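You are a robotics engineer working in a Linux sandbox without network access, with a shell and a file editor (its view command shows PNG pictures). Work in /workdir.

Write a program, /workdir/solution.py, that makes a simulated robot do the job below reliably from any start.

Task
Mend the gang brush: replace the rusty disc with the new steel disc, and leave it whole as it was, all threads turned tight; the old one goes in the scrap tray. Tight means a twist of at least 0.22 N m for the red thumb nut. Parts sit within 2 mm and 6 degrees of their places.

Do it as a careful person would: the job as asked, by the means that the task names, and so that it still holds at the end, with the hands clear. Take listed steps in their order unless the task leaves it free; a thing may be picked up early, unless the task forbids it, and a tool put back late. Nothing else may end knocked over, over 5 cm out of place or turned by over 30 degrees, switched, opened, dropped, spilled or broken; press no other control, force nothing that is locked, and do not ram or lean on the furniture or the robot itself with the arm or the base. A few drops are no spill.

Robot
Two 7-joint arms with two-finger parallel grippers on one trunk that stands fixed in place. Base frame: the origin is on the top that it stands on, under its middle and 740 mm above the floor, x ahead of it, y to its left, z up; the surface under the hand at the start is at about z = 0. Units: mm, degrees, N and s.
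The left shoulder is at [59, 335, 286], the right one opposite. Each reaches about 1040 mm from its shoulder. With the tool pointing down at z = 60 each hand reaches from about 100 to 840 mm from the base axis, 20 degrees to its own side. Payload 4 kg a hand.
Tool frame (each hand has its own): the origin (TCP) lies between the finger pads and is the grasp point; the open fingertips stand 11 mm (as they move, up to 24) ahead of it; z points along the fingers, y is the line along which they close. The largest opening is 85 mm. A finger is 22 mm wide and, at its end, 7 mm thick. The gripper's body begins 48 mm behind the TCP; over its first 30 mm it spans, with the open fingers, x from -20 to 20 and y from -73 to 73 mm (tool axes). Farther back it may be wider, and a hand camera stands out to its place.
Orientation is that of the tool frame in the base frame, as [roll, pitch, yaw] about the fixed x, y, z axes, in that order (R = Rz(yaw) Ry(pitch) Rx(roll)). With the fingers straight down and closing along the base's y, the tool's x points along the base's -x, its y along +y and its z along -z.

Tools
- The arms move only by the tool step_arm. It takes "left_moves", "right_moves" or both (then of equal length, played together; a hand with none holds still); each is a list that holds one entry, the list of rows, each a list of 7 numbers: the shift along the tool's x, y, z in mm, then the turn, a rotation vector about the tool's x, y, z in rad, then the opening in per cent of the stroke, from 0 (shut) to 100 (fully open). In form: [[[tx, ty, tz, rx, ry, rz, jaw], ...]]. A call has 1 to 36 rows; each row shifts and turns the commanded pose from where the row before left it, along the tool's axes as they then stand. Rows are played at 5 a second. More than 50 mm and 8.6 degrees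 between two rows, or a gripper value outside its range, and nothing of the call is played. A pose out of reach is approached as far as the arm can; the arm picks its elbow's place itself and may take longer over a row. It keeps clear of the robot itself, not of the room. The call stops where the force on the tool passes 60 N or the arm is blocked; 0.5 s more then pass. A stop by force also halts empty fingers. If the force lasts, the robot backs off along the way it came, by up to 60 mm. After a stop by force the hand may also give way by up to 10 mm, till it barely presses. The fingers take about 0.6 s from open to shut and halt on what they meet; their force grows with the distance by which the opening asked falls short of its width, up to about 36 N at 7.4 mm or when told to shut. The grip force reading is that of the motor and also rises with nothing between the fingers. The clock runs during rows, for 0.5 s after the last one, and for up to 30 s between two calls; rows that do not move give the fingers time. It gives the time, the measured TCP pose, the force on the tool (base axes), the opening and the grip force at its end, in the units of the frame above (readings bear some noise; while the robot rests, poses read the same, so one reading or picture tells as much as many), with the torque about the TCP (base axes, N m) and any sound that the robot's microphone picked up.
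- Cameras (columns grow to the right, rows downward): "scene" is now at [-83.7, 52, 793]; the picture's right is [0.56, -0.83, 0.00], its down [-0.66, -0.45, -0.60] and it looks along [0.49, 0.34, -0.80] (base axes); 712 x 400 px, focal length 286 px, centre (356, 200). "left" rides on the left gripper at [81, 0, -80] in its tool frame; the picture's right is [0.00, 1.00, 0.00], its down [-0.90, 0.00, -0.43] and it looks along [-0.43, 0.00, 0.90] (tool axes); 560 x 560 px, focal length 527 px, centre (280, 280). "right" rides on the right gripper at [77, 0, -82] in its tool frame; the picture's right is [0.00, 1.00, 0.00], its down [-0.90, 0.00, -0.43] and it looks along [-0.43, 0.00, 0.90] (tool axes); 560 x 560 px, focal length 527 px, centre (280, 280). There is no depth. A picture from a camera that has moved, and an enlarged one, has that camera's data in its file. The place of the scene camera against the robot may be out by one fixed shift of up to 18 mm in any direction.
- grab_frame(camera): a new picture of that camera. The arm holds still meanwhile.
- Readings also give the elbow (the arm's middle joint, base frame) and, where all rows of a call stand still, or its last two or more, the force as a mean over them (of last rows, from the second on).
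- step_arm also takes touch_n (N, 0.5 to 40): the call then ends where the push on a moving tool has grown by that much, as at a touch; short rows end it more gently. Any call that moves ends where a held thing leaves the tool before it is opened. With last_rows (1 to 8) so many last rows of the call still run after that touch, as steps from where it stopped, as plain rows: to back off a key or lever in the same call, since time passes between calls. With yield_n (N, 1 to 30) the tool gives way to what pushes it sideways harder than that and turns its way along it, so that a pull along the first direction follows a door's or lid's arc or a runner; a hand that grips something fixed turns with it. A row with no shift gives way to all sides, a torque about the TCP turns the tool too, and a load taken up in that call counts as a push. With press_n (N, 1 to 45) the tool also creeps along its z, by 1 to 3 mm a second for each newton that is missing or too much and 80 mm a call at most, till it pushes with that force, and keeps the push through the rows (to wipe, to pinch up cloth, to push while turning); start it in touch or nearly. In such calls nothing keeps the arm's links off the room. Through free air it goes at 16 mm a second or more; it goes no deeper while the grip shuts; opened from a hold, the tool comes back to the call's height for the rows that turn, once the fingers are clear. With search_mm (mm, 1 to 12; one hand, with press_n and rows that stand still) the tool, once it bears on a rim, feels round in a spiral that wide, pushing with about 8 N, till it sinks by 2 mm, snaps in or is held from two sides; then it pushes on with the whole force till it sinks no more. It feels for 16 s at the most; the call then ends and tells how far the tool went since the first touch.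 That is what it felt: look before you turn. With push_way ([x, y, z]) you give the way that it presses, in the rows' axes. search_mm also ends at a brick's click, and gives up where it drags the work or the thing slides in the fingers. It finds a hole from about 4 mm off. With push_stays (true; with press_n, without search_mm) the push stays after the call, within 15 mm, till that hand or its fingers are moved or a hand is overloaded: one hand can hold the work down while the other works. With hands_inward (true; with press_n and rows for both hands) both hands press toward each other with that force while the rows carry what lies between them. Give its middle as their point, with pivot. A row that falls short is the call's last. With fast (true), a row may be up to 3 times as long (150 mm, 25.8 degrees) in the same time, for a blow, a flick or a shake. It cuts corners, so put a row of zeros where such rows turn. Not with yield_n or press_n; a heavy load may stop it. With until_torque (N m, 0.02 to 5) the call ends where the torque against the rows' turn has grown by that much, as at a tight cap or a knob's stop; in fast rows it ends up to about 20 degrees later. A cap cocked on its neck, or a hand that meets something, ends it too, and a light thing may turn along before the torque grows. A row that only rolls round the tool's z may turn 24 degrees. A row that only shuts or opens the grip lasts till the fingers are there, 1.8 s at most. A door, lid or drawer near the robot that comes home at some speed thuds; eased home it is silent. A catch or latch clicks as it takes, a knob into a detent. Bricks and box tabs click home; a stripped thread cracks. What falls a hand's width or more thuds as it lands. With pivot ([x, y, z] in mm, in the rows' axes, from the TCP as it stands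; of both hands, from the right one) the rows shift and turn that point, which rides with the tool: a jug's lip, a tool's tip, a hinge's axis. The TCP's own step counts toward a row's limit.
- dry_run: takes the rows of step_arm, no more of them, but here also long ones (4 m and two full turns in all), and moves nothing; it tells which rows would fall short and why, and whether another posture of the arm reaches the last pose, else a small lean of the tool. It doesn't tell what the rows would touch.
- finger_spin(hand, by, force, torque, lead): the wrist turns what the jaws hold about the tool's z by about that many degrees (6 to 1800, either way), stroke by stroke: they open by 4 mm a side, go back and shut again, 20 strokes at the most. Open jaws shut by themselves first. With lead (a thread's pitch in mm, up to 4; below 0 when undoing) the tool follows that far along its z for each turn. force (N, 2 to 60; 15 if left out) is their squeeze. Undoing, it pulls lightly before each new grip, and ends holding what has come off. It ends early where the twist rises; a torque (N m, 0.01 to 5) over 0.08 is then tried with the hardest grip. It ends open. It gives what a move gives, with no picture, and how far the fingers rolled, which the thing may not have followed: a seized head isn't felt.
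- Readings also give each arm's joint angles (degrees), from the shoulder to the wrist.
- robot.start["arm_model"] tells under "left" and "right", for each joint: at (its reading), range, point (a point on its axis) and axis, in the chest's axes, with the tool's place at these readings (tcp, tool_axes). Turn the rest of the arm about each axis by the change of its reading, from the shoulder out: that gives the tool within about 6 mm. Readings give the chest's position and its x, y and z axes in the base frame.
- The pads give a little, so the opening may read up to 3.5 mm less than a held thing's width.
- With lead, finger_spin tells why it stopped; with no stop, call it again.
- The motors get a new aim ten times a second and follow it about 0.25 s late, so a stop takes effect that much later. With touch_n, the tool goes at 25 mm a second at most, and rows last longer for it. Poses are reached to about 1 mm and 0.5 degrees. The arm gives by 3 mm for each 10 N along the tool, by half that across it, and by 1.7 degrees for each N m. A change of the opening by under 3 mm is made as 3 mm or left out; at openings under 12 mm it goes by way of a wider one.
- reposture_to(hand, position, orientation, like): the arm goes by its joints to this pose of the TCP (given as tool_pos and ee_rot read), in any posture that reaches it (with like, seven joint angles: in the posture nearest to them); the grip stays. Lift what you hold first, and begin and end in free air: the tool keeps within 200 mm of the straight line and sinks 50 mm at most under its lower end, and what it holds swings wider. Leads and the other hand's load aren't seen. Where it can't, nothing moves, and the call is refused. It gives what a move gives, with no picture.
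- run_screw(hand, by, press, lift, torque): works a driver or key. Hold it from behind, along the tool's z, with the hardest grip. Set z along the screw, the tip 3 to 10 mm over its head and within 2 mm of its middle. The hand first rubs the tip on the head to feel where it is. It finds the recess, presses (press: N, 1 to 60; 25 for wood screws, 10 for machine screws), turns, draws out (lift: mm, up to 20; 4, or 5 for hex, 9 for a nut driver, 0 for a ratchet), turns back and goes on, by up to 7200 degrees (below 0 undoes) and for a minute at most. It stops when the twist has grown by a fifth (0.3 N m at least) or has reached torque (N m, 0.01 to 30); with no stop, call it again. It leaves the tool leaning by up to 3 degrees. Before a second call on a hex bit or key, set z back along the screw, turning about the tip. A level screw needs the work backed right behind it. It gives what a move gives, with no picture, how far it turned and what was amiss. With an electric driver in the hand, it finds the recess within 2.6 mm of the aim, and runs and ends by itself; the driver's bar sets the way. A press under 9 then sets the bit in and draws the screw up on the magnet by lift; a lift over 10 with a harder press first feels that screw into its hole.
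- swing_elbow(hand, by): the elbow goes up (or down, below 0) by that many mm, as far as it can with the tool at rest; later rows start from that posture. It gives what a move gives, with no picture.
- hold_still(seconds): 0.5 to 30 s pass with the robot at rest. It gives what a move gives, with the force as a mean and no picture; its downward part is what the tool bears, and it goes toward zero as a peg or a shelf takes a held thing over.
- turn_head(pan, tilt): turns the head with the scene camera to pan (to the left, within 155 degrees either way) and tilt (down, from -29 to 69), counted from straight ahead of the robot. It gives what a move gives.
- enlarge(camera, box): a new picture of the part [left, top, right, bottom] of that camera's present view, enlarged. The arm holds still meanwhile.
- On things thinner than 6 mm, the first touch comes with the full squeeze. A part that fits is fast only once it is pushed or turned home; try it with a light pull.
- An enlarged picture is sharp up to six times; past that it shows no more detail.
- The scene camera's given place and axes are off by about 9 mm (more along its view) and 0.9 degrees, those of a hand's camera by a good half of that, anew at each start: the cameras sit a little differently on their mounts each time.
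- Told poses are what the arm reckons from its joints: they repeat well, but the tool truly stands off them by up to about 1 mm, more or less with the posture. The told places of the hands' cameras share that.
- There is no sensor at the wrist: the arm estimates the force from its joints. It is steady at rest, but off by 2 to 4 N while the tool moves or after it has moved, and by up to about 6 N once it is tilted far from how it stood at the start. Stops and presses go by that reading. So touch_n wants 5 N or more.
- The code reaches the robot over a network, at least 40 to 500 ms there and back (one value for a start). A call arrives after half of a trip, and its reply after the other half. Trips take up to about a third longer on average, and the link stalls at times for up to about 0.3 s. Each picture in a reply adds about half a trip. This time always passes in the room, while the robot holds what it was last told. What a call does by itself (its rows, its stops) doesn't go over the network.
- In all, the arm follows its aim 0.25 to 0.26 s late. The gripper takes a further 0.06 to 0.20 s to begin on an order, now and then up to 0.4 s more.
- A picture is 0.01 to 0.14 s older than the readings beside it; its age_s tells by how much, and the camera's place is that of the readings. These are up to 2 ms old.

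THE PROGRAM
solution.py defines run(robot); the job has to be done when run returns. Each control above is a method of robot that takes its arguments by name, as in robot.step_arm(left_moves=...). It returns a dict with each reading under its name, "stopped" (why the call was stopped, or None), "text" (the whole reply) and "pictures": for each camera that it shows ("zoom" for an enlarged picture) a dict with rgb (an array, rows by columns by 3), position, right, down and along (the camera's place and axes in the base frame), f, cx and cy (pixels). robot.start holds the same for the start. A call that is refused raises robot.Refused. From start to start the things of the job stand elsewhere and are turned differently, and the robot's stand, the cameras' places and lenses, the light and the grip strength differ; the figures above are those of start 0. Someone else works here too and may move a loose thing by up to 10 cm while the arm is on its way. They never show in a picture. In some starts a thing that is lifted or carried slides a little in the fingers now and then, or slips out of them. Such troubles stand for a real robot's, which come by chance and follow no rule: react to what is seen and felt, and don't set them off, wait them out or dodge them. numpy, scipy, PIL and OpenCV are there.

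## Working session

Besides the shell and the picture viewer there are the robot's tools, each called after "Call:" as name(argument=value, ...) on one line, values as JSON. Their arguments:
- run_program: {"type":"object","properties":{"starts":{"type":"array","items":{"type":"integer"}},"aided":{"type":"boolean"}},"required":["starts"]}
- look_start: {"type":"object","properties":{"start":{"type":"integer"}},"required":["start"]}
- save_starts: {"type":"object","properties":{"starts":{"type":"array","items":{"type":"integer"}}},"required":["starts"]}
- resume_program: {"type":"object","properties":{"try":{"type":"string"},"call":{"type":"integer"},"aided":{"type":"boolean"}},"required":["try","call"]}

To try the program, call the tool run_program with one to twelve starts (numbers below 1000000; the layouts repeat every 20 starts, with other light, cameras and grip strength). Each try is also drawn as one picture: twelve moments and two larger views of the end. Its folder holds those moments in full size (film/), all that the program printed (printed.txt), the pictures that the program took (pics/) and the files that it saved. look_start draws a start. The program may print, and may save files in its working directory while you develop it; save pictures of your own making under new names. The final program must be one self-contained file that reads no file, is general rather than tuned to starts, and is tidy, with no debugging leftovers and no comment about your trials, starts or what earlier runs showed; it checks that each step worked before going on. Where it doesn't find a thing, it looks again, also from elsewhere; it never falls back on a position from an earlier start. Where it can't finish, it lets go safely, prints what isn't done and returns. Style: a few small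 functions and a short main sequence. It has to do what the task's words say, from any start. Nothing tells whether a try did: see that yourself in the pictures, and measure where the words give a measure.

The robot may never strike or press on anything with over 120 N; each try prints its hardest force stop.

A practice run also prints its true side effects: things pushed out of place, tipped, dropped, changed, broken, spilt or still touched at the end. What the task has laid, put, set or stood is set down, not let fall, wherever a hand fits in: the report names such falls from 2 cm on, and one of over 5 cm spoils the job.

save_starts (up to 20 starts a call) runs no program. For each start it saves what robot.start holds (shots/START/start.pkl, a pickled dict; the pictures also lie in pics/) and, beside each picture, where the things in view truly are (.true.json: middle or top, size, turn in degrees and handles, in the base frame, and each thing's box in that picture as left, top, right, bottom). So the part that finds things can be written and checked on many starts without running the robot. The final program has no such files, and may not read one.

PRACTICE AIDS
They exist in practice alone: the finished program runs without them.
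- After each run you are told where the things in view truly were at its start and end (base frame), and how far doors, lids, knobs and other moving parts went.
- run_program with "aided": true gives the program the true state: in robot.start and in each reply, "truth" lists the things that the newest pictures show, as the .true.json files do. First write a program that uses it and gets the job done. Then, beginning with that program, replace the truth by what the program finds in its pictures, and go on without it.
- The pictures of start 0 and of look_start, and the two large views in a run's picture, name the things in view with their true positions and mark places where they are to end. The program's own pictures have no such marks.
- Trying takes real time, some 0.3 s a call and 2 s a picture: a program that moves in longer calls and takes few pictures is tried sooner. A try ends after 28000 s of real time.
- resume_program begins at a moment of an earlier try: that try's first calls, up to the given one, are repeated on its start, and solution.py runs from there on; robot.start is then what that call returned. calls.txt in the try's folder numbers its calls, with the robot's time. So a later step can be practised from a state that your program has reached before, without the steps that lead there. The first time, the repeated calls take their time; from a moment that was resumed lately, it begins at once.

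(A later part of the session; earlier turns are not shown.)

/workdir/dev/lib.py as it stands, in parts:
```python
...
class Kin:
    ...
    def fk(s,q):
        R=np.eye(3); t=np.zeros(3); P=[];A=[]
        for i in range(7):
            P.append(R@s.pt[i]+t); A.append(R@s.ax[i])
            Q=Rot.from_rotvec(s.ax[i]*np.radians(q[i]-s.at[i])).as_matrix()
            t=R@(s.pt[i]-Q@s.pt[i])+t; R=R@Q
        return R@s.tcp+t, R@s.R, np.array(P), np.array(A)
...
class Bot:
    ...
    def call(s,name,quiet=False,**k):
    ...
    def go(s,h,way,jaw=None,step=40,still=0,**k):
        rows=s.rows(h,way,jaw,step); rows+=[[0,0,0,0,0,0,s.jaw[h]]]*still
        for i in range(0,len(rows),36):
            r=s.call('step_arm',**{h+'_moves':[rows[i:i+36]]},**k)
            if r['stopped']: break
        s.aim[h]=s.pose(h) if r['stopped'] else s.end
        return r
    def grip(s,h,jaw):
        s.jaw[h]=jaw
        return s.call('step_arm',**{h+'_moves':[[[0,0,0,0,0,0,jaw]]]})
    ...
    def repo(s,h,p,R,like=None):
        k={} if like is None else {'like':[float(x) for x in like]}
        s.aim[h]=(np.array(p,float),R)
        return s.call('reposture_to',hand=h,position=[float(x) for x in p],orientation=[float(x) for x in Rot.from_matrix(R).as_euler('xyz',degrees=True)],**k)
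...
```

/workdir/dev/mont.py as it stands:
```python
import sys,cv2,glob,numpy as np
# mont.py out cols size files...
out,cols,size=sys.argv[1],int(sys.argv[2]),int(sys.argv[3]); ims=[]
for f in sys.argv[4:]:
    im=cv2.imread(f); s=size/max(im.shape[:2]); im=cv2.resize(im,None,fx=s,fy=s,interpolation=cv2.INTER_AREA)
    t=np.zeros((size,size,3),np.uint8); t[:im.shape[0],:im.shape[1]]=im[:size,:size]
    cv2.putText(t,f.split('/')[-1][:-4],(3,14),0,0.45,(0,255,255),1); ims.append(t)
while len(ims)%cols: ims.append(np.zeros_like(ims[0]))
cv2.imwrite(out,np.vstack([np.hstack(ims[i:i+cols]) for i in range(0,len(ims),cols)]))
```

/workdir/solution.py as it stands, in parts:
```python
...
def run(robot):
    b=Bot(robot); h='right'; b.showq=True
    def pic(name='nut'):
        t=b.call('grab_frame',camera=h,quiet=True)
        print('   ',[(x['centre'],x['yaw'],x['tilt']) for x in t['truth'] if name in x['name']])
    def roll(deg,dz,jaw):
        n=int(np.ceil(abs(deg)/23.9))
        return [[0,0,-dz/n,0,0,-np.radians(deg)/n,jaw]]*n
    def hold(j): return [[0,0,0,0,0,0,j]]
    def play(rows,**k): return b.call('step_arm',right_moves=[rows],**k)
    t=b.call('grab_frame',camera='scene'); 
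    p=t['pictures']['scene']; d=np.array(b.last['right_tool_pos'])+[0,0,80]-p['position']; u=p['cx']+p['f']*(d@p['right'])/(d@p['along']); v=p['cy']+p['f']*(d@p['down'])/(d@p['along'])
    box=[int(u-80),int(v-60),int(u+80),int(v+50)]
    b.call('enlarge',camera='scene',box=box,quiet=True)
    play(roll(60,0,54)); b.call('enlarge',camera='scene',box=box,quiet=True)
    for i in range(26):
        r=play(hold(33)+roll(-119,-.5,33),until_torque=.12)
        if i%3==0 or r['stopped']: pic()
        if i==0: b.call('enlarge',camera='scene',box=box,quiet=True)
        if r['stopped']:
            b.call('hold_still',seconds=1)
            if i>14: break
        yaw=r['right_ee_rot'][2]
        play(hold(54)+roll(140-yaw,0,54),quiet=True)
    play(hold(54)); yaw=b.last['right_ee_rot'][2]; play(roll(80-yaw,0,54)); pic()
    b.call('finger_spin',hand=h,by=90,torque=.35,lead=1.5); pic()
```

Call:
resume_program(try="runs/010_start1", call=114, aided=true)

```text
start 1: the program ran to its end; ended at 292 s after 61 calls; force stops 0; side effects: none; picture: runs/011_start1/film.png
truly, at the start (base frame, mm): steel disc middle [138.0, 165.0, 6.0], turned 139.0 degrees; brass disc middle [184.0, 283.0, 82.0], turned -135.0 degrees; steel disc middle [184.0, 283.0, 106.0], turned -135.0 degrees; red thumb nut middle [184.0, 283.0, 122.0], turned -135.0 degrees; rusty disc middle [184.0, 283.0, 58.0], turned -135.0 degrees; scrap top [290.0, 460.0, 4.0], turned -135.0 degrees; leaflet middle [389.0, 60.0, 133.0], turned -119.0 degrees; scrap tray middle [290.0, 460.0, 15.0], turned -135.0 degrees; brass impeller middle [559.0, 559.0, 9.0], turned -135.0 degrees; seal carton middle [474.0, 643.0, 10.0], turned -51.0 degrees
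truly, at the end (base frame, mm): steel disc middle [138.0, 165.0, 6.0], turned 139.0 degrees; brass disc middle [184.0, 283.0, 82.0], turned -135.0 degrees; steel disc middle [184.0, 283.0, 106.0], turned -135.0 degrees; red thumb nut middle [184.0, 283.0, 125.0], turned -114.0 degrees; rusty disc middle [184.0, 283.0, 58.0], turned -135.0 degrees; scrap top [290.0, 460.0, 4.0], turned -135.0 degrees; scrap tray middle [290.0, 460.0, 15.0], turned -135.0 degrees; leaflet middle [389.0, 60.0, 133.0], turned -119.0 degrees
2, -18.9] 2.2s
step_a r 255.9 row 6 (right hand): the torque grew by the amount [184.2, 282.4, 145.5] [-179.4, 1.1, -2.8] F [-1.3, 0.0, -0.3] T [-0.05, -0.09, 0.07] o 32.9 15.2 q [88.4, 51.5, 24.9, 58.7, -21.4, 73.4, -68.8] 3.6s
    [([184.0, 283.0, 126.0], -79.0, 0)]
hold_s r 257.7  [184.2, 282.4, 145.5] [-179.5, 1.2, -2.7] F [-1.2, 0.7, -0.2] T [-0.09, -0.08, 0.07] o 32.9 15.2 q [88.3, 51.6, 24.8, 58.5, -21.4, 73.6, -68.8] 2.3s
step_a r 263.0  [183.8, 282.3, 145.2] [-179.2, 1.4, -9.0] F [-0.1, -0.7, 0.4] T [0.06, 0.04, 0.02] o 33.2 17.7 q [90.6, 52.0, 30.4, 59.3, -26.1, 74.0, -72.3] 3.3s
    [([184.0, 283.0, 126.0], 160.0, 0)]
step_a r 267.8 row 4 (right hand): the torque grew by the amount [184.1, 282.6, 144.9] [-178.7, -0.4, 83.2] F [-1.2, -0.2, 1.0] T [-0.11, -0.25, 0.22] o 33.2 17.3 q [61.9, 56.7, -41.6, 56.7, 33.5, 76.5, -13.1] 1.8s
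    [([184.0, 283.0, 126.0], 130.0, 0)]
hold_s r 269.6  [184.1, 282.6, 144.9] [-178.7, -0.4, 83.4] F [-1.6, -0.2, 0.9] T [-0.16, -0.25, 0.23] o 33.2 17.8 q [61.8, 56.8, -41.7, 56.7, 33.6, 76.6, -12.9] 2.1s
step_a r 274.1 row 6 (right hand): the torque grew by the amount [184.6, 282.4, 144.9] [-179.2, 1.6, -8.1] F [0.0, 0.1, 1.8] T [-0.09, 0.23, 0.27] o 33.2 14.5 q [87.7, 51.2, 23.6, 59.1, -20.9, 72.8, -74.2] 3.9s
    [([184.0, 283.0, 125.0], 9.0, 0)]
hold_s r 275.9  [184.6, 282.4, 144.9] [-179.2, 1.5, -8.0] F [-0.7, 0.3, 2.0] T [-0.1, 0.24, 0.27] o 33.2 14.4 q [87.7, 51.2, 23.6, 59.1, -20.8, 72.8, -74.2] 2.1s
step_a r 280.4 row 3 (right hand): the torque grew by the amount [184.0, 281.9, 144.4] [-178.3, -0.7, 81.5] F [-0.5, -0.8, 0.5] T [0.04, 0.1, 0.15] o 33.2 15.9 q [59.7, 58.1, -47.4, 57.3, 38.2, 77.4, -17.1] 2.6s
    [([184.0, 283.0, 125.0], -23.0, 0)]
hold_s r 282.1  [184.0, 281.9, 144.4] [-178.3, -0.7, 81.6] F [-0.5, -0.1, 0.7] T [0.08, 0.04, 0.14] o 33.2 16.0 q [59.7, 58.1, -47.4, 57.4, 38.2, 77.4, -17.1] 1.9s
step_a r 283.4  [183.9, 281.9, 144.4] [-178.3, -0.7, 81.6] F [0.0, -0.2, 0.4] T [0.09, 0.14, 0.18] o 46.5 0.2 q [59.7, 58.1, -47.4, 57.4, 38.2, 77.4, -17.1] 1.4s
step_a r 284.2  [183.8, 281.9, 144.3] [-178.3, -0.7, 80.1] F [-0.1, 0.7, 0.9] T [-0.09, 0.14, 0.29] o 46.5 0.0 q [59.8, 58.0, -47.1, 57.5, 38.0, 77.2, -18.5] 0.7s
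    [([184.0, 283.0, 125.0], -23.0, 0)]
finger r 292.2  [184.1, 282.4, 144.2] [-179.1, 1.7, -9.8] F [-0.7, -0.5, 1.4] T [0.05, 0.0, 0.27] o 49.9 0.0 q [71.5, 51.1, -14.2, 58.5, 9.9, 70.6, -93.5] 10.0s
     !! fingers rolled: 90.0
     !! strokes: 2
    [([184.0, 283.0, 125.0], -114.0, 0)]
```

```bash
cd /workdir; cut -c1-240 runs/011_start1/printed.txt | head -40; ls runs/011_start1/pics | head -20; python dev/mont.py /tmp/m.png 3 660 runs/011_start1/pics/*zoom*.png
```

```text
step_a r 191.2  [183.6, 282.5, 149.2] [179.9, 0.1, 104.7] F [0.3, 0.5, 1.3] T [-0.09, 0.14, 0.19] o 45.6 0.0 q [70.9, 52.1, -18.6, 56.3, 15.4, 73.7, 17.7] 0.8s
     !! right hand out of reach, approached as far as the arm can: row 2 (row 2: the arm would meet the other arm; short by 0.0 mm and 16.0 degrees)
step_a r 194.0  [183.0, 283.1, 148.6] [-179.7, 0.1, -14.8] F [-0.5, -0.7, 0.4] T [0.15, -0.05, 0.11] o 34.1 18.1 q [102.4, 61.3, 65.7, 58.9, -53.5, 86.3, -65.7] 2.7s
    [([184.0, 283.0, 130.0], -165.0, 0)]
step_a r 199.7  [183.2, 282.8, 148.2] [-179.8, 0.1, -14.4] F [0.7, -1.7, 1.9] T [0.28, 0.06, 0.07] o 34.1 18.6 q [101.5, 60.1, 61.9, 58.8, -50.4, 84.7, -66.6] 2.4s
step_a r 205.3  [183.5, 282.8, 147.3] [-179.7, 0.2, -14.3] F [-0.2, -1.4, 0.5] T [0.24, -0.1, 0.06] o 34.1 17.9 q [100.5, 58.8, 58.2, 58.9, -47.4, 83.0, -67.6] 3.2s
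step_a r 210.4 row 3 (right hand): the torque grew by the amount [183.6, 283.1, 147.8] [-179.9, -0.1, 76.7] F [-0.4, 1.0, 1.8] T [-0.17, -0.11, 0.11] o 34.1 18.9 q [73.9, 51.3, -10.8, 56.7, 8.8, 72.7, -6.7] 2.1s
    [([184.0, 283.0, 129.0], -71.0, 0)]
hold_s r 212.2  [183.6, 283.1, 147.8] [-180.0, -0.1, 76.7] F [-0.5, 0.7, 1.3] T [-0.2, -0.11, 0.11] o 34.1 18.5 q [73.9, 51.3, -10.8, 56.6, 8.8, 72.7, -6.7] 1.2s
step_a r 215.4 row 3 (right hand): the torque grew by the amount [183.5, 282.9, 147.6] [-179.8, 0.1, 87.9] F [-0.2, 1.2, 0.0] T [-0.25, -0.08, 0.01] o 34.1 18.3 q [70.2, 52.5, -20.0, 56.1, 16.2, 73.8, 0.5] 1.6s
    [([184.0, 283.0, 129.0], -88.0, 0)]
hold_s r 217.2  [183.5, 282.8, 147.6] [-179.8, 0.0, 87.8] F [-1.1, 0.5, 0.3] T [-0.24, -0.1, 0.02] o 34.1 19.0 q [70.2, 52.5, -20.0, 56.3, 16.2, 73.7, 0.4] 1.3s
step_a r 222.2 row 6 (right hand): the torque grew by the amount [183.4, 282.7, 147.4] [-179.7, 0.4, 11.1] F [-1.1, -0.6, 0.2] T [0.18, -0.09, 0.27] o 32.9 15.7 q [92.5, 53.1, 34.8, 58.2, -28.6, 76.1, -51.4] 3.5s
    [([184.0, 283.0, 129.0], 177.0, 0)]
hold_s r 224.0  [183.5, 282.7, 147.4] [-179.7, 0.5, 11.1] F [-1.2, -0.4, 0.6] T [0.19, -0.07, 0.28] o 32.9 15.4 q [92.5, 53.1, 34.7, 58.1, -28.6, 76.1, -51.4] 1.4s
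step_a r 228.8  [184.0, 282.6, 147.9] [-179.5, 0.7, -12.3] F [0.4, -1.7, 3.5] T [-0.02, 0.06, 0.01] o 32.9 17.7 q [97.1, 55.5, 47.4, 59.1, -39.0, 78.9, -69.2] 2.5s
    [([184.0, 283.0, 128.0], 62.0, 0)]
step_a r 234.1  [184.1, 282.6, 146.8] [-179.6, 0.8, -12.4] F [2.0, 0.3, 0.3] T [-0.07, 0.26, 0.28] o 32.9 15.8 q [95.8, 54.8, 43.9, 59.0, -36.3, 77.9, -70.7] 2.6s
step_a r 239.3  [183.8, 282.5, 146.5] [-179.6, 0.6, -12.6] F [0.0, -0.8, 1.7] T [-0.09, -0.12, 0.22] o 32.9 15.3 q [94.5, 53.9, 39.8, 58.8, -32.8, 76.8, -72.7] 2.9s
step_a r 244.9  [183.9, 282.7, 146.0] [-179.7, 0.8, -12.1] F [-1.0, 0.0, 0.6] T [-0.06, -0.08, 0.13] o 32.9 15.5 q [92.9, 53.2, 35.8, 58.7, -29.7, 75.7, -73.8] 2.9s
    [([184.0, 283.0, 127.0], 64.0, 0)]
step_a r 249.9 row 3 (right hand): the torque grew by the amount [184.0, 282.9, 145.6] [-179.2, -0.1, 72.0] F [0.9, 0.1, 0.8] T [0.05, 0.24, 0.08] o 33.2 16.1 q [66.6, 53.8, -28.6, 56.6, 22.9, 74.1, -18.9] 3.0s
    [([184.0, 283.0, 127.0], 29.0, 0)]
hold_s r 251.7  [184.0, 282.9, 145.6] [-179.3, -0.1, 72.0] F [0.7, 0.0, 0.4] T [0.06, 0.23, 0.1] o 33.2 15.5 q [66.6, 53.8, -28.6, 56.6, 22.9, 74.2, -18.9] 2.2s
step_a r 255.9 row 6 (right hand): the torque grew by the amount [184.2, 282.4, 145.5] [-179.4, 1.1, -2.8] F [-1.3, 0.0, -0.3] T [-0.05, -0.09, 0.07] o 32.9 15.2 q [88.4, 51.5, 24.9, 58.7, -21.4, 73.4, -68.8] 3.6s
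    [([184.0, 283.0, 126.0], -79.0, 0)]
hold_s r 257.7  [184.2, 282.4, 145.5] [-179.5, 1.2, -2.7] F [-1.2, 0.7, -0.2] T [-0.09, -0.08, 0.07] o 32.9 15.2 q [88.3, 51.6, 24.8, 58.5, -21.4, 73.6, -68.8] 2.3s
step_a r 263.0  [183.8, 282.3, 145.2] [-179.2, 1.4, -9.0] F [-0.1, -0.7, 0.4] T [0.06, 0.04, 0.02] o 33.2 17.7 q [90.6, 52.0, 30.4, 59.3, -26.1, 74.0, -72.3] 3.3s
    [([184.0, 283.0, 126.0], 160.0, 0)]
step_a r 267.8 row 4 (right hand): the torque grew by the amount [184.1, 282.6, 144.9] [-178.7, -0.4, 83.2] F [-1.2, -0.2, 1.0] T [-0.11, -0.25, 0.22] o 33.2 17.3 q [61.9, 56.7, -41.6, 56.7, 33.5, 76.5, -13.1] 1.8s
    [([184.0, 283.0, 126.0], 130.0, 0)]
hold_s r 269.6  [184.1, 282.6, 144.9] [-178.7, -0.4, 83.4] F [-1.6, -0.2, 0.9] T [-0.16, -0.25, 0.23] o 33.2 17.8 q [61.8, 56.8, -41.7, 56.7, 33.6, 76.6, -12.9] 2.1s
step_a r 274.1 row 6 (right hand): the torque grew by the amount [184.6, 282.4, 144.9] [-179.2, 1.6, -8.1] F [0.0, 0.1, 1.8] T [-0.09, 0.23, 0.27] o 33.2 14.5 q [87.7, 51.2, 23.6, 59.1, -20.9, 72.8, -74.2] 3.9s
    [([184.0, 283.0, 125.0], 9.0, 0)]
hold_s r 275.9  [184.6, 282.4, 144.9] [-179.2, 1.5, -8.0] F [-0.7, 0.3, 2.0] T [-0.1, 0.24, 0.27] o 33.2 14.4 q [87.7, 51.2, 23.6, 59.1, -20.8, 72.8, -74.2] 2.1s
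step_a r 280.4 row 3 (right hand): the torque grew by the amount [184.0, 281.9, 144.4] [-178.3, -0.7, 81.5] F [-0.5, -0.8, 0.5] T [0.04, 0.1, 0.15] o 33.2 15.9 q [59.7, 58.1, -47.4, 57.3, 38.2, 77.4, -17.1] 2.6s
    [([184.0, 283.0, 125.0], -23.0, 0)]
hold_s r 282.1  [184.0, 281.9, 144.4] [-178.3, -0.7, 81.6] F [-0.5, -0.1, 0.7] T [0.08, 0.04, 0.14] o 33.2 16.0 q [59.7, 58.1, -47.4, 57.4, 38.2, 77.4, -17.1] 1.9s
step_a r 283.4  [183.9, 281.9, 144.4] [-178.3, -0.7, 81.6] F [0.0, -0.2, 0.4] T [0.09, 0.14, 0.18] o 46.5 0.2 q [59.7, 58.1, -47.4, 57.4, 38.2, 77.4, -17.1] 1.4s
step_a r 284.2  [183.8, 281.9, 144.3] [-178.3, -0.7, 80.1] F [-0.1, 0.7, 0.9] T [-0.09, 0.14, 0.29] o 46.5 0.0 q [59.8, 58.0, -47.1, 57.5, 38.0, 77.2, -18.5] 0.7s
140_right.json
140_right.png
141_scene.json
141_scene.png
142_zoom.json
142_zoom.png
144_zoom.json
144_zoom.png
146_right.json
146_right.png
147_zoom.json
147_zoom.png
155_right.json
155_right.png
160_right.json
160_right.png
164_right.json
164_right.png
169_right.json
169_right.png
```

View /tmp/m.png

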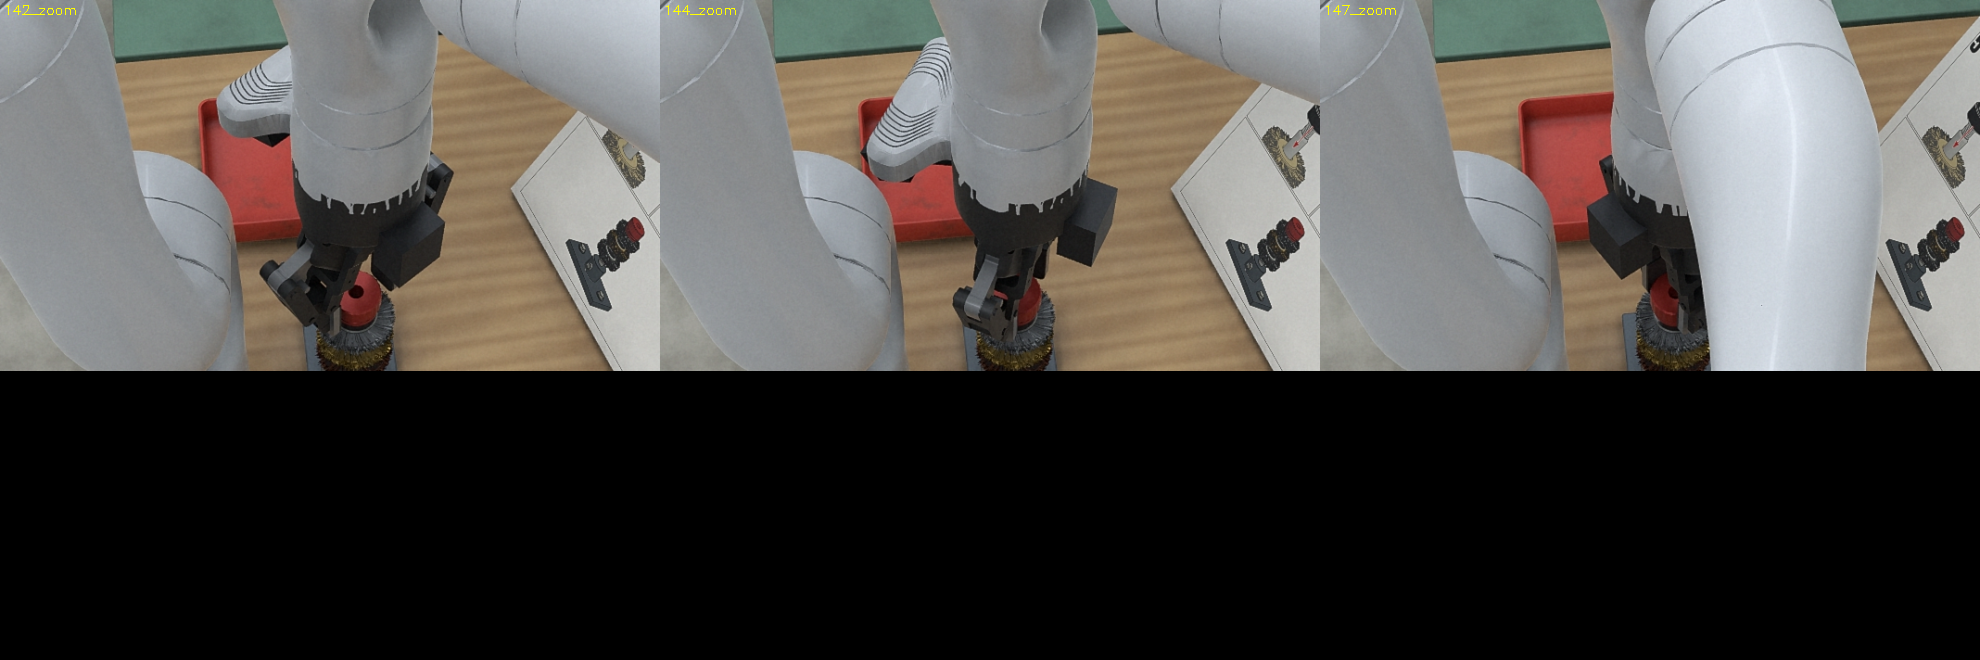

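```bash
cd /workdir; cat > dev/kin.py <<'E'
import numpy as np
from scipy.spatial.transform import Rotation as Rot
UP=np.array([0,0,1.])
def frame(heading, lean):
    return Rot.from_euler('ZY', np.stack(np.broadcast_arrays(heading, 180-lean),-1), degrees=True).as_matrix()*[-1,-1,1]
class Chain:
    def __init__(s,start,hand):
        m=start['arm_model'][hand]; chest=np.array(start['chest position'])
        s.at,s.range,s.axis=(np.array(m[k]) for k in('at','range','axis'))
        s.point,s.tcp,s.axes=m['point']+chest,m['tcp']+chest,np.array(m['tool_axes']).T
        s.straight,s.R0=s.forward(np.zeros(7))
    def forward(s,q):
        R,t,joints=np.eye(3),np.zeros(3),[]
        for i in range(7):
            turn=Rot.from_rotvec(np.multiply.outer(q[...,i]-s.at[i],s.axis[i]),degrees=True).as_matrix()
            joints.append(R@s.point[i]+t)
            R=R@turn; t=joints[-1]-R@s.point[i]
        return np.stack(np.broadcast_arrays(*joints,R@s.tcp+t),-2),R@s.axes
    def postures(s,p,R):
        foot,shoulder,_,elbow,_,wrist,_,tcp=s.straight
        a,b,side=elbow[2]-shoulder[2],wrist[2]-elbow[2],wrist[1]-foot[1]
        x,y,z=(p-(tcp-wrist)[2]*R[...,2]-[*foot[:2],shoulder[2]]).T
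        out=np.sqrt(np.maximum(x*x+y*y-side*side,0))
        swing=np.arctan2(y,x)-np.arctan2(side,out)
        bend=np.arccos(np.clip((out*out+z*z-a*a-b*b)/(2*a*b),-1,1))
        tilt=np.arctan2(out,z)-np.arctan2(b*np.sin(bend),a+b*np.cos(bend))
        rest=(Rot.from_euler('ZY',np.stack([swing,tilt+bend],-1)).inv()*Rot.from_matrix(R@s.R0.T)).as_euler('ZYZ')
        way=s.axis[0,2]
        q=np.degrees(np.stack([np.column_stack([swing*way,tilt,0*x,bend,(rest+flip)*[-way,sign,-way]]) for flip,sign in ((0,1),([np.pi,0,np.pi],-1))]))
        return (q+180)%360-180
if __name__=='__main__':
    import pickle,lib
    print(np.abs(frame(33,40)-lib.frame(33,40)).max())
    for n in (0,1,7):
      st=pickle.load(open(f'../shots/{n}/start.pkl','rb'))
      for h in('left','right'):
        c=Chain(st,h); 
        if n==0: print(c.straight.round(1),c.R0.round(3))
        H=np.arange(0,360,30.); R=frame(H,40); p=np.tile([184,283,100.],(12,1))
        q=c.postures(p,R)
        for f in (0,1):
            J,Q=c.forward(q[f]); print(h,f,np.linalg.norm(J[:,7]-p,axis=1).round(1),np.abs(Q-R).max().round(3))
E
cd dev; python kin.py; cat > t6.py <<'E'
import json,cv2,numpy as np
from kin import *
def load(n):
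    j=json.load(open('../runs/011_start1/pics/'+n+'.json')); j={k:np.array(v) if isinstance(v,list) else v for k,v in j.items()}; j['rgb']=cv2.imread('../runs/011_start1/pics/'+n+'.png'); return j
ims=[]
def box(lo,hi):
    c=np.array([[x,y,z] for x in(lo[0],hi[0]) for y in(lo[1],hi[1]) for z in(lo[2],hi[2])],float)
    return [(c[i],c[j]) for i in range(8) for j in range(i) if bin(i^j).count('1')==1]
for n,hd in(('142_zoom',80),('144_zoom',104.7),('147_zoom',-14.8)):
    p=load(n); A=np.column_stack([p['right'],p['down'],p['along']]); R=frame(hd,0); t=np.array([183.5,282.5,149])
    def px(w):
        d=(w-p['position'])@A; return np.array([p['cx'],p['cy']])+p['f']*d[:2]/d[2]
    if n=='142_zoom': off=np.array([386,312])-px(np.array([184,283,141.])); print(off)
    im=cv2.resize(p['rgb'],None,fx=2,fy=2)
    for lo,hi,col in(((-62,-22,-128),(-36,22,-88),(0,255,0)),((36,-46,-180),(75,46,-148),(255,0,0)),((56,-21,-110),(100,21,-75),(0,255,255)),((-20,-68,-78),(20,68,-48),(255,0,255))):
        for a,b in box(lo,hi): cv2.line(im,*[tuple(np.round(2*(px(t+R@q)+off)).astype(int)) for q in(a,b)],col,1)
    ims.append(im[:,400:1050])
cv2.imwrite('/tmp/m.png',np.hstack(ims))
E
python t6.py
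```

```text
3.3306690738754696e-16
[[  60.1  329.8  157.5]
 [  60.1  335.2  285.8]
 [  60.1  341.6  496.2]
 [  60.1  335.2  706.6]
 [  60.1  328.8  915.1]
 [  60.1  328.6 1021. ]
 [  60.1  328.4 1188.5]
 [  60.1  328.4 1330.5]] [[-1. -0.  0.]
 [ 0. -1. -0.]
 [ 0. -0.  1.]]
left 0 [ 4.2  0.4  0.3  0.3  0.3  0.2  0.2  0.2  0.2  0.2  0.3 18.4] 0.0
left 1 [ 4.2  0.5  0.5  0.5  0.5  0.5  0.6  0.6  0.6  0.6  0.5 18.4] 0.0
[[  60.1 -330.2  157.5]
 [  60.1 -335.6  285.8]
 [  60.1 -342.   496.2]
 [  60.1 -335.6  706.6]
 [  60.1 -329.2  915. ]
 [  60.2 -329.  1020.9]
 [  60.2 -328.8 1188.4]
 [  60.2 -328.8 1330.4]] [[-1.  0.  0.]
 [-0. -1.  0.]
 [ 0.  0.  1.]]
right 0 [ 0.2  0.3  0.3  0.5  0.4  0.3  0.3 38.4 83.2 88.1 52.6  0.2] 0.0
right 1 [ 0.5  0.5  0.4  0.1  0.3  0.3  0.3 38.5 83.2 88.2 52.6  0.5] 0.0
left 0 [ 4.3  0.5  0.4  0.4  0.3  0.3  0.2  0.2  0.2  0.2  0.2 18.4] 0.0
left 1 [ 4.2  0.5  0.6  0.6  0.6  0.6  0.6  0.6  0.6  0.6  0.6 18.4] 0.0
right 0 [ 0.3  0.4  0.5  0.5  0.3  0.2  0.1 38.4 83.2 88.1 52.5  0.3] 0.0
right 1 [ 0.5  0.4  0.3  0.3  0.5  0.5  0.5 38.4 83.1 88.  52.4  0.5] 0.0
left 0 [ 4.3  0.3  0.2  0.2  0.2  0.2  0.2  0.3  0.3  0.3  0.4 18.7] 0.0
left 1 [ 4.2  0.5  0.5  0.5  0.5  0.5  0.5  0.5  0.5  0.4  0.4 18.7] 0.0
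right 0 [ 0.3  0.4  0.6  0.6  0.4  0.3  0.2 38.2 82.9 87.7 52.1  0.3] 0.0
right 1 [ 0.6  0.6  0.4  0.4  0.7  0.7  0.8 38.3 83.  87.8 52.1  0.6] 0.0
[30.77083091 11.38298759]
```

View /tmp/m.png

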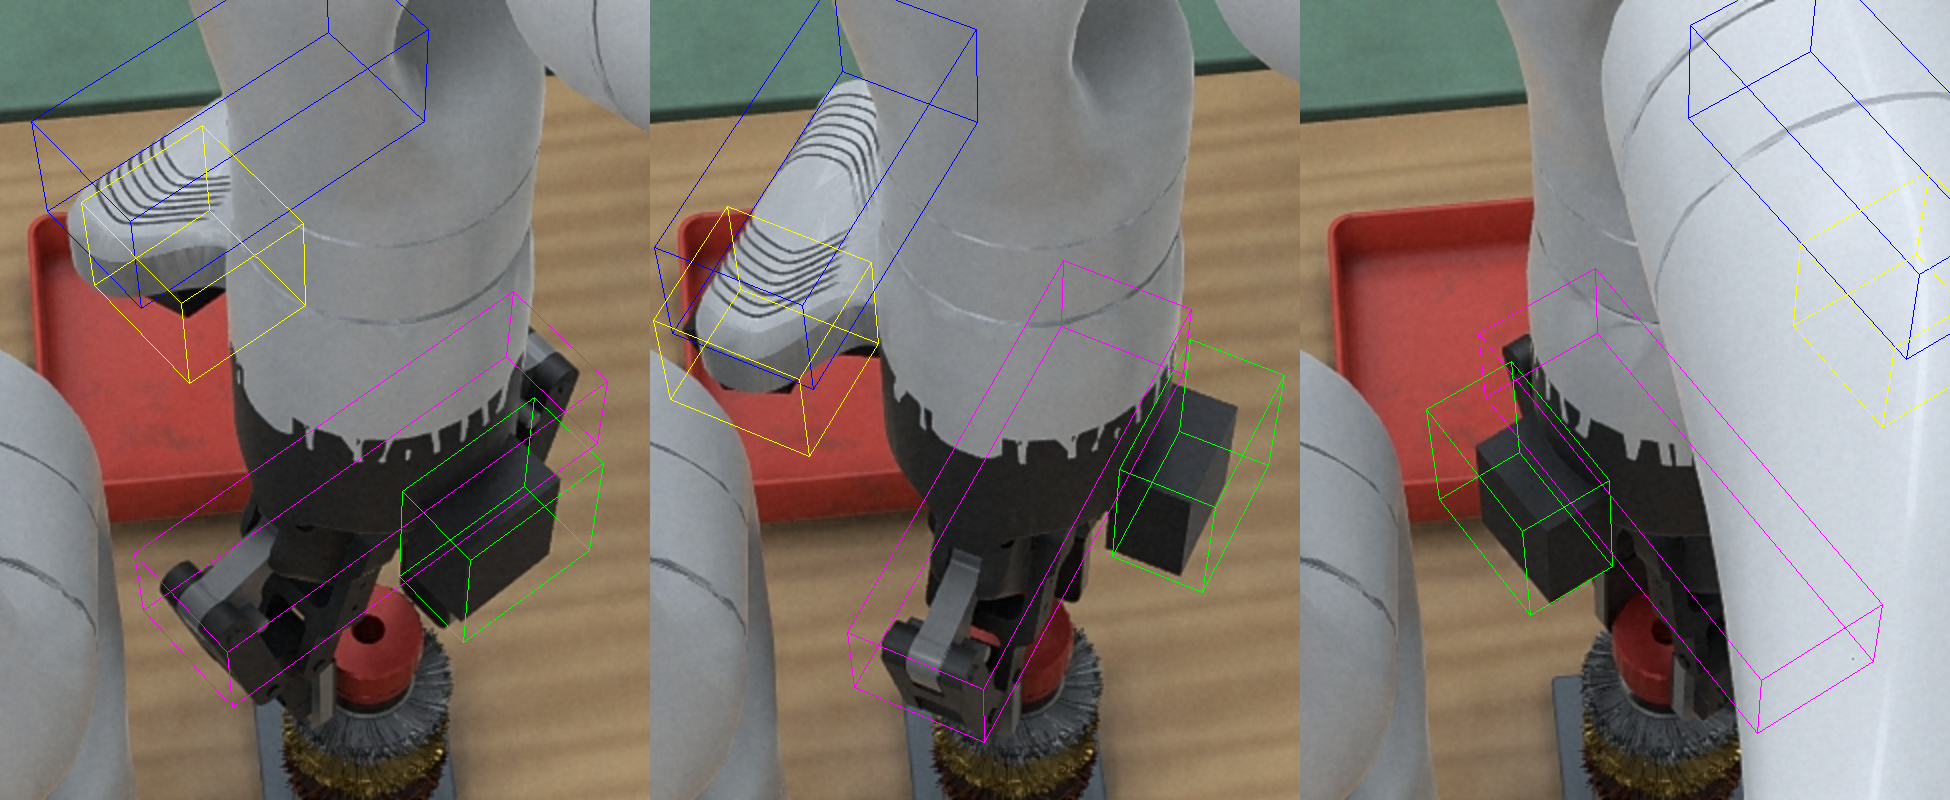

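```bash
cd /workdir; cat > dev/e9.py <<'E'
def run(robot):
    b=Bot(robot); b.showq=True; t0=time.time()
    c=np.array([x['centre'] for x in robot.start['truth'] if 'nut' in x['name']][0]); c[2]=0
    h='left' if c[0]>240 else 'right'; k=Chain(robot.start,h)
    if h=='right':
        kl=Kin(robot.start,'left'); q=np.array([-135,10,0,80,0,90,-90.]); p,R,_,_=kl.fk(q); b.repo('left',p,R,q)
        b.go(h,[((371,58,380),None)],quiet=True)
    mid=7 if h=='left' else 20
    def pic(name='nut'):
        t=b.call('grab_frame',camera=h,quiet=True)
        print('   ',[(x['centre'],x['yaw'],x['tilt']) for x in t['truth'] if name in x['name']])
    def to(z,hd):
        R=frame(hd,0); p=c+[0,0,z]; return b.repo(h,p,R,k.postures(p[None],R[None])[0,0])
    to(230,mid); to(175,mid-60); b.go(h,[(c+[0,0,140],None)],jaw=60); z=140
    for i in range(3):
        b.grip(h,0); z+=.5; to(z,mid+60); b.grip(h,60); to(z,mid-60 if i<2 else mid); pic()
    b.call('finger_spin',hand=h,by=-120,lead=-1.5); pic()
    b.call('finger_spin',hand=h,by=720,torque=.35,lead=1.5); pic()
    print(time.time()-t0)
E
sed '/^if __name__/,$d' dev/kin.py > /tmp/k.py; cat dev/lib.py /tmp/k.py dev/e9.py > solution.py
```

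```text
(no output)
```

Call:
run_program(starts=[1,0,11], aided=true)

```text
start 1: the program ran to its end; ended at 156 s after 24 calls; force stops 0; side effects: none; picture: runs/012_start1/film.png
truly, at the start (base frame, mm): steel disc middle [138.0, 165.0, 6.0], turned 139.0 degrees; brass disc middle [184.0, 283.0, 82.0], turned -135.0 degrees; steel disc middle [184.0, 283.0, 106.0], turned -135.0 degrees; red thumb nut middle [184.0, 283.0, 122.0], turned -135.0 degrees; rusty disc middle [184.0, 283.0, 58.0], turned -135.0 degrees; scrap top [290.0, 460.0, 4.0], turned -135.0 degrees; leaflet middle [389.0, 60.0, 133.0], turned -119.0 degrees; scrap tray middle [290.0, 460.0, 15.0], turned -135.0 degrees; brass impeller middle [559.0, 559.0, 9.0], turned -135.0 degrees; seal carton middle [474.0, 643.0, 10.0], turned -51.0 degrees
truly, at the end (base frame, mm): steel disc middle [138.0, 165.0, 6.0], turned 139.0 degrees; brass disc middle [184.0, 283.0, 82.0], turned -135.0 degrees; steel disc middle [184.0, 283.0, 106.0], turned -135.0 degrees; red thumb nut middle [184.0, 283.0, 122.0], turned -152.0 degrees; rusty disc middle [184.0, 283.0, 58.0], turned -135.0 degrees; scrap top [290.0, 460.0, 4.0], turned -135.0 degrees; scrap tray middle [290.0, 460.0, 15.0], turned -135.0 degrees; leaflet middle [389.0, 60.0, 133.0], turned -119.0 degrees
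33.5 31.8 q [79.3, 51.1, 2.0, 57.4, -1.7, 71.7, -117.6] 4.3s
repost r 33.0  [183.6, 283.5, 140.9] [179.9, -0.1, 80.1] F [0.4, 0.7, -0.1] T [-0.11, 0.12, 0.19] o 33.5 31.8 q [77.5, 51.1, -2.4, 57.4, 2.1, 71.4, 0.4] 20.5s
step_a r 34.0  [183.6, 283.5, 140.9] [179.9, -0.1, 80.1] F [-0.2, 0.8, -0.1] T [-0.14, 0.06, 0.21] o 50.8 0.0 q [77.5, 51.1, -2.4, 57.4, 2.1, 71.4, 0.4] 1.8s
repost r 40.8  [184.0, 283.5, 140.2] [-179.9, 0.0, -40.1] F [-0.2, 0.4, 0.5] T [0.0, -0.05, 0.28] o 50.8 0.0 q [79.4, 51.0, 2.3, 57.7, -1.9, 71.2, -117.5] 7.1s
    [([184.0, 283.0, 122.0], -15.0, 0)]
step_a r 42.2  [183.5, 282.9, 140.3] [-180.0, 0.0, -40.0] F [-0.8, -1.4, 0.9] T [0.12, 0.05, 0.24] o 33.5 31.8 q [79.4, 51.0, 2.3, 57.6, -1.9, 71.4, -117.4] 2.4s
repost r 49.0  [183.6, 282.9, 140.8] [-180.0, 0.2, 80.1] F [-2.5, -1.7, 0.4] T [-0.06, 0.01, 0.05] o 33.5 32.1 q [77.5, 51.3, -2.2, 57.2, 1.8, 71.8, 0.6] 22.1s
step_a r 50.0  [184.0, 283.0, 141.3] [-180.0, 0.1, 80.1] F [-0.1, -0.2, -0.2] T [0.17, 0.02, -0.13] o 51.5 0.0 q [77.5, 51.2, -2.3, 57.1, 1.8, 71.8, 0.6] 2.1s
repost r 56.8  [184.0, 283.1, 141.1] [-179.8, -0.1, -40.0] F [-0.2, 0.8, -0.4] T [0.0, -0.02, 0.21] o 51.5 0.0 q [79.3, 50.9, 1.8, 57.7, -1.3, 71.2, -117.7] 7.5s
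    [([184.0, 283.0, 123.0], 105.0, 0)]
step_a r 58.7  [183.8, 282.7, 141.2] [-179.9, -0.1, -40.0] F [-0.6, 0.7, -0.5] T [0.0, -0.02, 0.21] o 33.5 31.3 q [79.3, 50.9, 1.8, 57.6, -1.3, 71.4, -117.7] 4.5s
repost r 65.5  [183.7, 283.1, 141.7] [-180.0, 0.0, 80.1] F [-0.1, -0.1, 0.6] T [0.02, 0.18, 0.11] o 33.5 31.0 q [77.5, 51.1, -2.3, 57.3, 1.8, 71.6, 0.6] 19.8s
step_a r 66.5  [183.7, 283.2, 141.8] [-180.0, 0.0, 80.1] F [-0.1, 0.2, -1.0] T [0.11, 0.03, 0.06] o 51.5 0.0 q [77.5, 51.1, -2.3, 57.3, 1.8, 71.6, 0.6] 2.4s
repost r 70.3  [184.0, 283.2, 141.6] [-179.8, 0.1, 20.1] F [-0.3, -0.4, 0.1] T [0.12, 0.03, 0.14] o 51.5 0.1 q [78.3, 51.0, -0.1, 57.6, -0.1, 71.4, -58.3] 3.8s
    [([184.0, 283.0, 123.0], -135.0, 0)]
finger r 89.5  [184.2, 282.8, 141.8] [-179.5, 0.0, 19.9] F [0.1, -0.1, 0.1] T [0.0, 0.01, 0.06] o 50.5 0.1 q [78.1, 50.7, -0.4, 58.0, 0.1, 70.9, -58.5] 38.1s
     !! fingers rolled: -120.0
     !! strokes: 2
    [([184.0, 283.0, 124.0], -15.0, 0)]
finger r 156.2 t the wrist rose to the torque asked for [183.0, 282.1, 140.9] [-179.7, -0.1, 44.3] F [-1.0, 0.6, 0.0] T [-0.28, 0.0, 0.18] o 49.9 0.0 q [75.2, 51.0, -7.5, 58.1, 6.0, 70.9, -37.7] 121.0s
     !! fingers rolled: 502.0
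     !! strokes: 8
    [([184.0, 283.0, 122.0], -152.0, 0)]
293.06985545158386

start 0: the program ran to its end; ended at 121 s after 22 calls; force stops 0; side effects: none; picture: runs/012_start0/film.png
truly, at the start (base frame, mm): steel disc middle [185.0, 386.0, 6.0], turned -80.0 degrees; brass disc middle [255.0, 354.0, 82.0], turned -135.0 degrees; steel disc middle [255.0, 354.0, 106.0], turned -135.0 degrees; red thumb nut middle [255.0, 354.0, 122.0], turned -135.0 degrees; rusty disc middle [255.0, 354.0, 58.0], turned -135.0 degrees; scrap top [361.0, 530.0, 4.0], turned -135.0 degrees; scrap tray middle [361.0, 530.0, 15.0], turned -135.0 degrees; leaflet middle [366.0, 200.0, 133.0], turned -126.0 degrees; seal carton middle [544.0, 714.0, 10.0], turned -51.0 degrees; brass impeller middle [629.0, 629.0, 9.0], turned -135.0 degrees; brown mailer right inner wall middle [649.0, 773.0, 2.0], turned to 0.0 degrees (shut 90.0, open 0.0); brown mailer right wall top middle [673.0, 798.0, 2.0], turned to 0.0 degrees (shut 90.0, open 0.0)
truly, at the end (base frame, mm): steel disc middle [185.0, 386.0, 6.0], turned -80.0 degrees; brass disc middle [255.0, 354.0, 82.0], turned -135.0 degrees; steel disc middle [255.0, 354.0, 106.0], turned -135.0 degrees; red thumb nut middle [255.0, 354.0, 122.0], turned -151.0 degrees; rusty disc middle [255.0, 354.0, 58.0], turned -135.0 degrees; scrap top [361.0, 530.0, 4.0], turned -135.0 degrees; leaflet middle [366.0, 200.0, 133.0], turned -126.0 degrees; scrap tray middle [361.0, 530.0, 15.0], turned -135.0 degrees
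truly, parts that move: brown mailer right inner wall turns from 90 (shut) to 0 (open) degrees: 0 at the start, 0 to 0 on the way, 0 at the end; brown mailer right wall top turns from 90 (shut) to 0 (open) degrees: 0 at the start, 0 to 0 on the way, 0 at the end
o 33.7 35.8 q [-0.7, 2.0, 6.9, 142.8, -0.3, 35.4, 60.8] 5.0s
repost l 22.5  [254.4, 353.1, 140.3] [179.9, 0.1, 67.1] F [-1.5, -0.6, -0.4] T [-0.61, 0.11, 0.24] o 33.7 35.8 q [3.2, 1.6, 10.9, 143.1, -0.8, 35.3, -58.7] 23.2s
step_a l 23.8  [255.2, 353.7, 140.2] [179.9, 0.1, 67.1] F [0.2, 0.3, -2.4] T [-0.31, 0.12, 0.32] o 51.3 0.0 q [3.1, 1.7, 11.0, 143.0, -0.8, 35.3, -58.6] 2.7s
repost l 30.8  [254.6, 353.6, 140.5] [-179.8, 0.1, -53.0] F [-1.3, 2.1, -1.5] T [-0.25, -0.23, 0.41] o 51.3 0.1 q [-1.4, 1.6, 5.9, 143.0, 0.0, 35.2, 60.2] 7.4s
    [([255.0, 354.0, 122.0], -15.0, 0)]
step_a l 33.3  [254.5, 353.5, 140.5] [-179.8, 0.1, -53.0] F [-1.6, 2.0, -1.3] T [-0.33, -0.14, 0.4] o 33.7 36.0 q [-1.4, 1.6, 5.9, 143.0, 0.0, 35.2, 60.2] 3.8s
repost l 40.4  [254.5, 353.7, 141.0] [-180.0, 0.2, 67.1] F [-0.6, -2.4, -1.9] T [-0.21, 0.25, 0.21] o 33.7 35.4 q [2.0, 1.6, 9.9, 142.9, -0.8, 35.6, -58.6] 18.4s
step_a l 41.7  [255.0, 353.9, 141.0] [-180.0, 0.2, 67.1] F [1.7, 1.2, -1.9] T [-0.29, 0.21, 0.28] o 51.3 0.1 q [2.0, 1.7, 10.0, 142.8, -0.8, 35.6, -58.5] 3.0s
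repost l 48.8  [255.0, 354.0, 140.8] [-179.9, 0.0, -52.9] F [-0.4, 1.4, -2.3] T [-0.44, -0.11, 0.28] o 51.3 0.0 q [-2.5, 1.7, 5.0, 142.8, -0.1, 35.4, 60.4] 7.2s
    [([255.0, 354.0, 123.0], 106.0, 0)]
step_a l 51.3  [254.4, 353.7, 141.0] [-180.0, 0.0, -52.9] F [-2.8, -0.1, -2.0] T [-0.45, -0.15, 0.25] o 33.7 35.7 q [-2.5, 1.7, 5.0, 142.8, -0.2, 35.6, 60.5] 4.0s
repost l 58.4  [254.5, 353.7, 141.4] [-180.0, 0.2, 66.7] F [-1.7, -1.6, -0.1] T [-0.47, 0.1, 0.11] o 33.7 35.7 q [1.2, 1.5, 9.0, 142.8, -0.7, 35.7, -58.4] 19.6s
step_a l 59.9  [255.3, 354.2, 141.5] [180.0, 0.2, 67.2] F [-0.4, 0.9, 0.1] T [-0.46, 0.02, 0.1] o 51.3 0.0 q [1.1, 1.7, 9.1, 142.7, -0.7, 35.7, -58.6] 2.6s
repost l 63.9  [255.4, 354.0, 142.0] [179.9, 0.0, 7.0] F [1.1, 1.6, -2.1] T [-0.36, 0.16, 0.04] o 51.3 0.0 q [-1.1, 1.6, 6.6, 142.6, -0.5, 35.9, 1.2] 3.8s
    [([255.0, 354.0, 123.0], -134.0, 0)]
finger l 75.3  [254.1, 354.0, 141.9] [179.7, 0.0, 126.9] F [-0.4, 0.7, -1.4] T [-0.2, -0.05, 0.2] o 50.4 0.1 q [1.9, 1.2, 9.3, 143.1, -0.1, 35.5, -119.4] 26.0s
     !! fingers rolled: -120.0
     !! strokes: 2
    [([255.0, 354.0, 124.0], -13.0, 0)]
finger l 119.8 t the wrist rose to the torque asked for [254.3, 353.5, 138.6] [-179.9, -0.4, 44.5] F [-1.1, 1.1, -2.5] T [-0.29, -0.05, 0.21] o 49.5 0.1 q [-1.2, 1.9, 5.8, 143.4, 0.2, 34.4, -37.7] 91.6s
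     !! fingers rolled: 488.0
     !! strokes: 5
    [([255.0, 354.0, 122.0], -151.0, 0)]
240.7804832458496

start 11: the program ran to its end; ended at 124 s after 24 calls; force stops 0; side effects: none; picture: runs/012_start11/film.png
truly, at the start (base frame, mm): steel disc middle [117.0, 142.0, 6.0], turned 110.0 degrees; brass disc middle [219.0, 318.0, 82.0], turned -135.0 degrees; steel disc middle [219.0, 318.0, 106.0], turned -135.0 degrees; red thumb nut middle [219.0, 318.0, 122.0], turned -135.0 degrees; rusty disc middle [219.0, 318.0, 58.0], turned -135.0 degrees; scrap top [325.0, 495.0, 4.0], turned -135.0 degrees; leaflet middle [448.0, 150.0, 133.0], turned -134.0 degrees; scrap tray middle [325.0, 495.0, 15.0], turned -135.0 degrees
truly, at the end (base frame, mm): steel disc middle [117.0, 142.0, 6.0], turned 110.0 degrees; brass disc middle [219.0, 318.0, 82.0], turned -135.0 degrees; steel disc middle [219.0, 318.0, 106.0], turned -135.0 degrees; red thumb nut middle [219.0, 318.0, 122.0], turned -156.0 degrees; rusty disc middle [219.0, 318.0, 58.0], turned -135.0 degrees; scrap top [325.0, 495.0, 4.0], turned -135.0 degrees; scrap tray middle [325.0, 495.0, 15.0], turned -135.0 degrees; leaflet middle [448.0, 150.0, 133.0], turned -134.0 degrees
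 33.6 44.8 q [76.5, 58.4, 1.4, 41.9, -1.2, 79.8, -115.4] 4.3s
repost r 30.7  [219.1, 318.3, 140.5] [179.9, 0.0, 80.0] F [1.9, -0.5, 0.0] T [0.07, 0.27, -0.07] o 33.6 44.7 q [75.6, 58.5, -1.8, 41.9, 1.7, 79.7, 3.1] 20.8s
step_a r 31.9  [219.1, 318.3, 140.5] [179.9, 0.0, 79.9] F [1.4, -0.4, -0.1] T [0.06, 0.24, -0.05] o 51.6 0.0 q [75.6, 58.5, -1.8, 41.9, 1.7, 79.7, 3.1] 2.7s
repost r 38.7  [219.1, 318.2, 140.9] [-179.8, 0.1, -40.1] F [1.8, 0.4, -0.1] T [-0.01, 0.47, -0.08] o 51.6 0.0 q [76.0, 58.1, -0.2, 42.4, 0.2, 79.3, -116.3] 8.1s
    [([219.0, 318.0, 122.0], -15.0, 0)]
step_a r 40.6  [219.1, 318.0, 140.8] [-179.8, 0.1, -40.1] F [1.8, 0.6, 0.3] T [0.0, 0.47, -0.06] o 33.6 45.1 q [76.0, 58.1, -0.3, 42.4, 0.2, 79.3, -116.3] 3.6s
repost r 47.5  [219.1, 318.1, 141.3] [-180.0, -0.1, 79.8] F [0.7, -0.7, -0.3] T [0.06, 0.21, -0.25] o 33.6 45.2 q [75.7, 58.3, -1.1, 42.0, 0.9, 79.6, 3.3] 20.3s
step_a r 48.5  [219.1, 318.1, 141.3] [-180.0, -0.1, 79.8] F [0.6, -0.6, -0.4] T [0.07, 0.28, -0.25] o 51.6 0.0 q [75.7, 58.3, -1.1, 42.0, 0.9, 79.6, 3.3] 2.0s
repost r 55.3  [218.5, 318.2, 141.1] [-179.9, 0.0, -39.8] F [0.8, -0.1, -0.5] T [0.0, 0.27, -0.18] o 51.6 0.0 q [76.1, 58.2, -0.1, 42.3, 0.1, 79.3, -116.0] 7.3s
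    [([219.0, 318.0, 123.0], 104.0, 0)]
step_a r 57.2  [219.5, 317.8, 140.6] [-179.9, 0.0, -40.0] F [0.5, -0.2, -0.7] T [-0.04, 0.11, -0.13] o 33.6 44.5 q [76.0, 58.2, -0.1, 42.3, 0.1, 79.4, -116.0] 3.9s
repost r 64.1  [219.3, 318.5, 141.3] [179.9, 0.0, 80.0] F [2.0, 1.9, 0.1] T [0.21, 0.29, -0.13] o 33.6 44.9 q [75.9, 58.4, -1.0, 41.9, 1.0, 79.7, 3.5] 19.1s
step_a r 65.1  [219.0, 317.9, 141.7] [179.9, 0.0, 80.0] F [1.5, 0.5, -0.2] T [-0.27, 0.25, -0.12] o 51.2 0.1 q [75.8, 58.2, -1.0, 42.1, 1.0, 79.6, 3.5] 2.5s
repost r 68.9  [218.7, 318.0, 141.5] [-179.9, 0.0, 20.2] F [0.7, -0.5, -0.2] T [-0.02, 0.09, -0.16] o 51.2 0.1 q [76.6, 58.1, 1.7, 42.3, -1.5, 79.5, -55.3] 4.0s
    [([219.0, 318.0, 123.0], -136.0, 0)]
finger r 79.8  [219.4, 317.9, 141.8] [-179.9, 0.1, 140.0] F [0.6, 0.5, -0.3] T [-0.13, 0.06, -0.1] o 50.4 0.1 q [70.1, 59.9, -19.9, 41.1, 17.5, 81.1, 56.7] 25.2s
     !! fingers rolled: -120.0
     !! strokes: 2
    [([219.0, 318.0, 124.0], -16.0, 0)]
finger r 123.7 t the wrist rose to the torque asked for [218.9, 317.9, 140.1] [179.9, 0.3, 68.6] F [2.3, 0.6, 0.2] T [-0.14, 0.51, -0.14] o 50.0 0.0 q [73.6, 59.1, -8.2, 41.2, 7.2, 80.4, -10.5] 87.9s
     !! fingers rolled: 474.0
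     !! strokes: 5
    [([219.0, 318.0, 122.0], -156.0, 0)]
243.3160765171051
```

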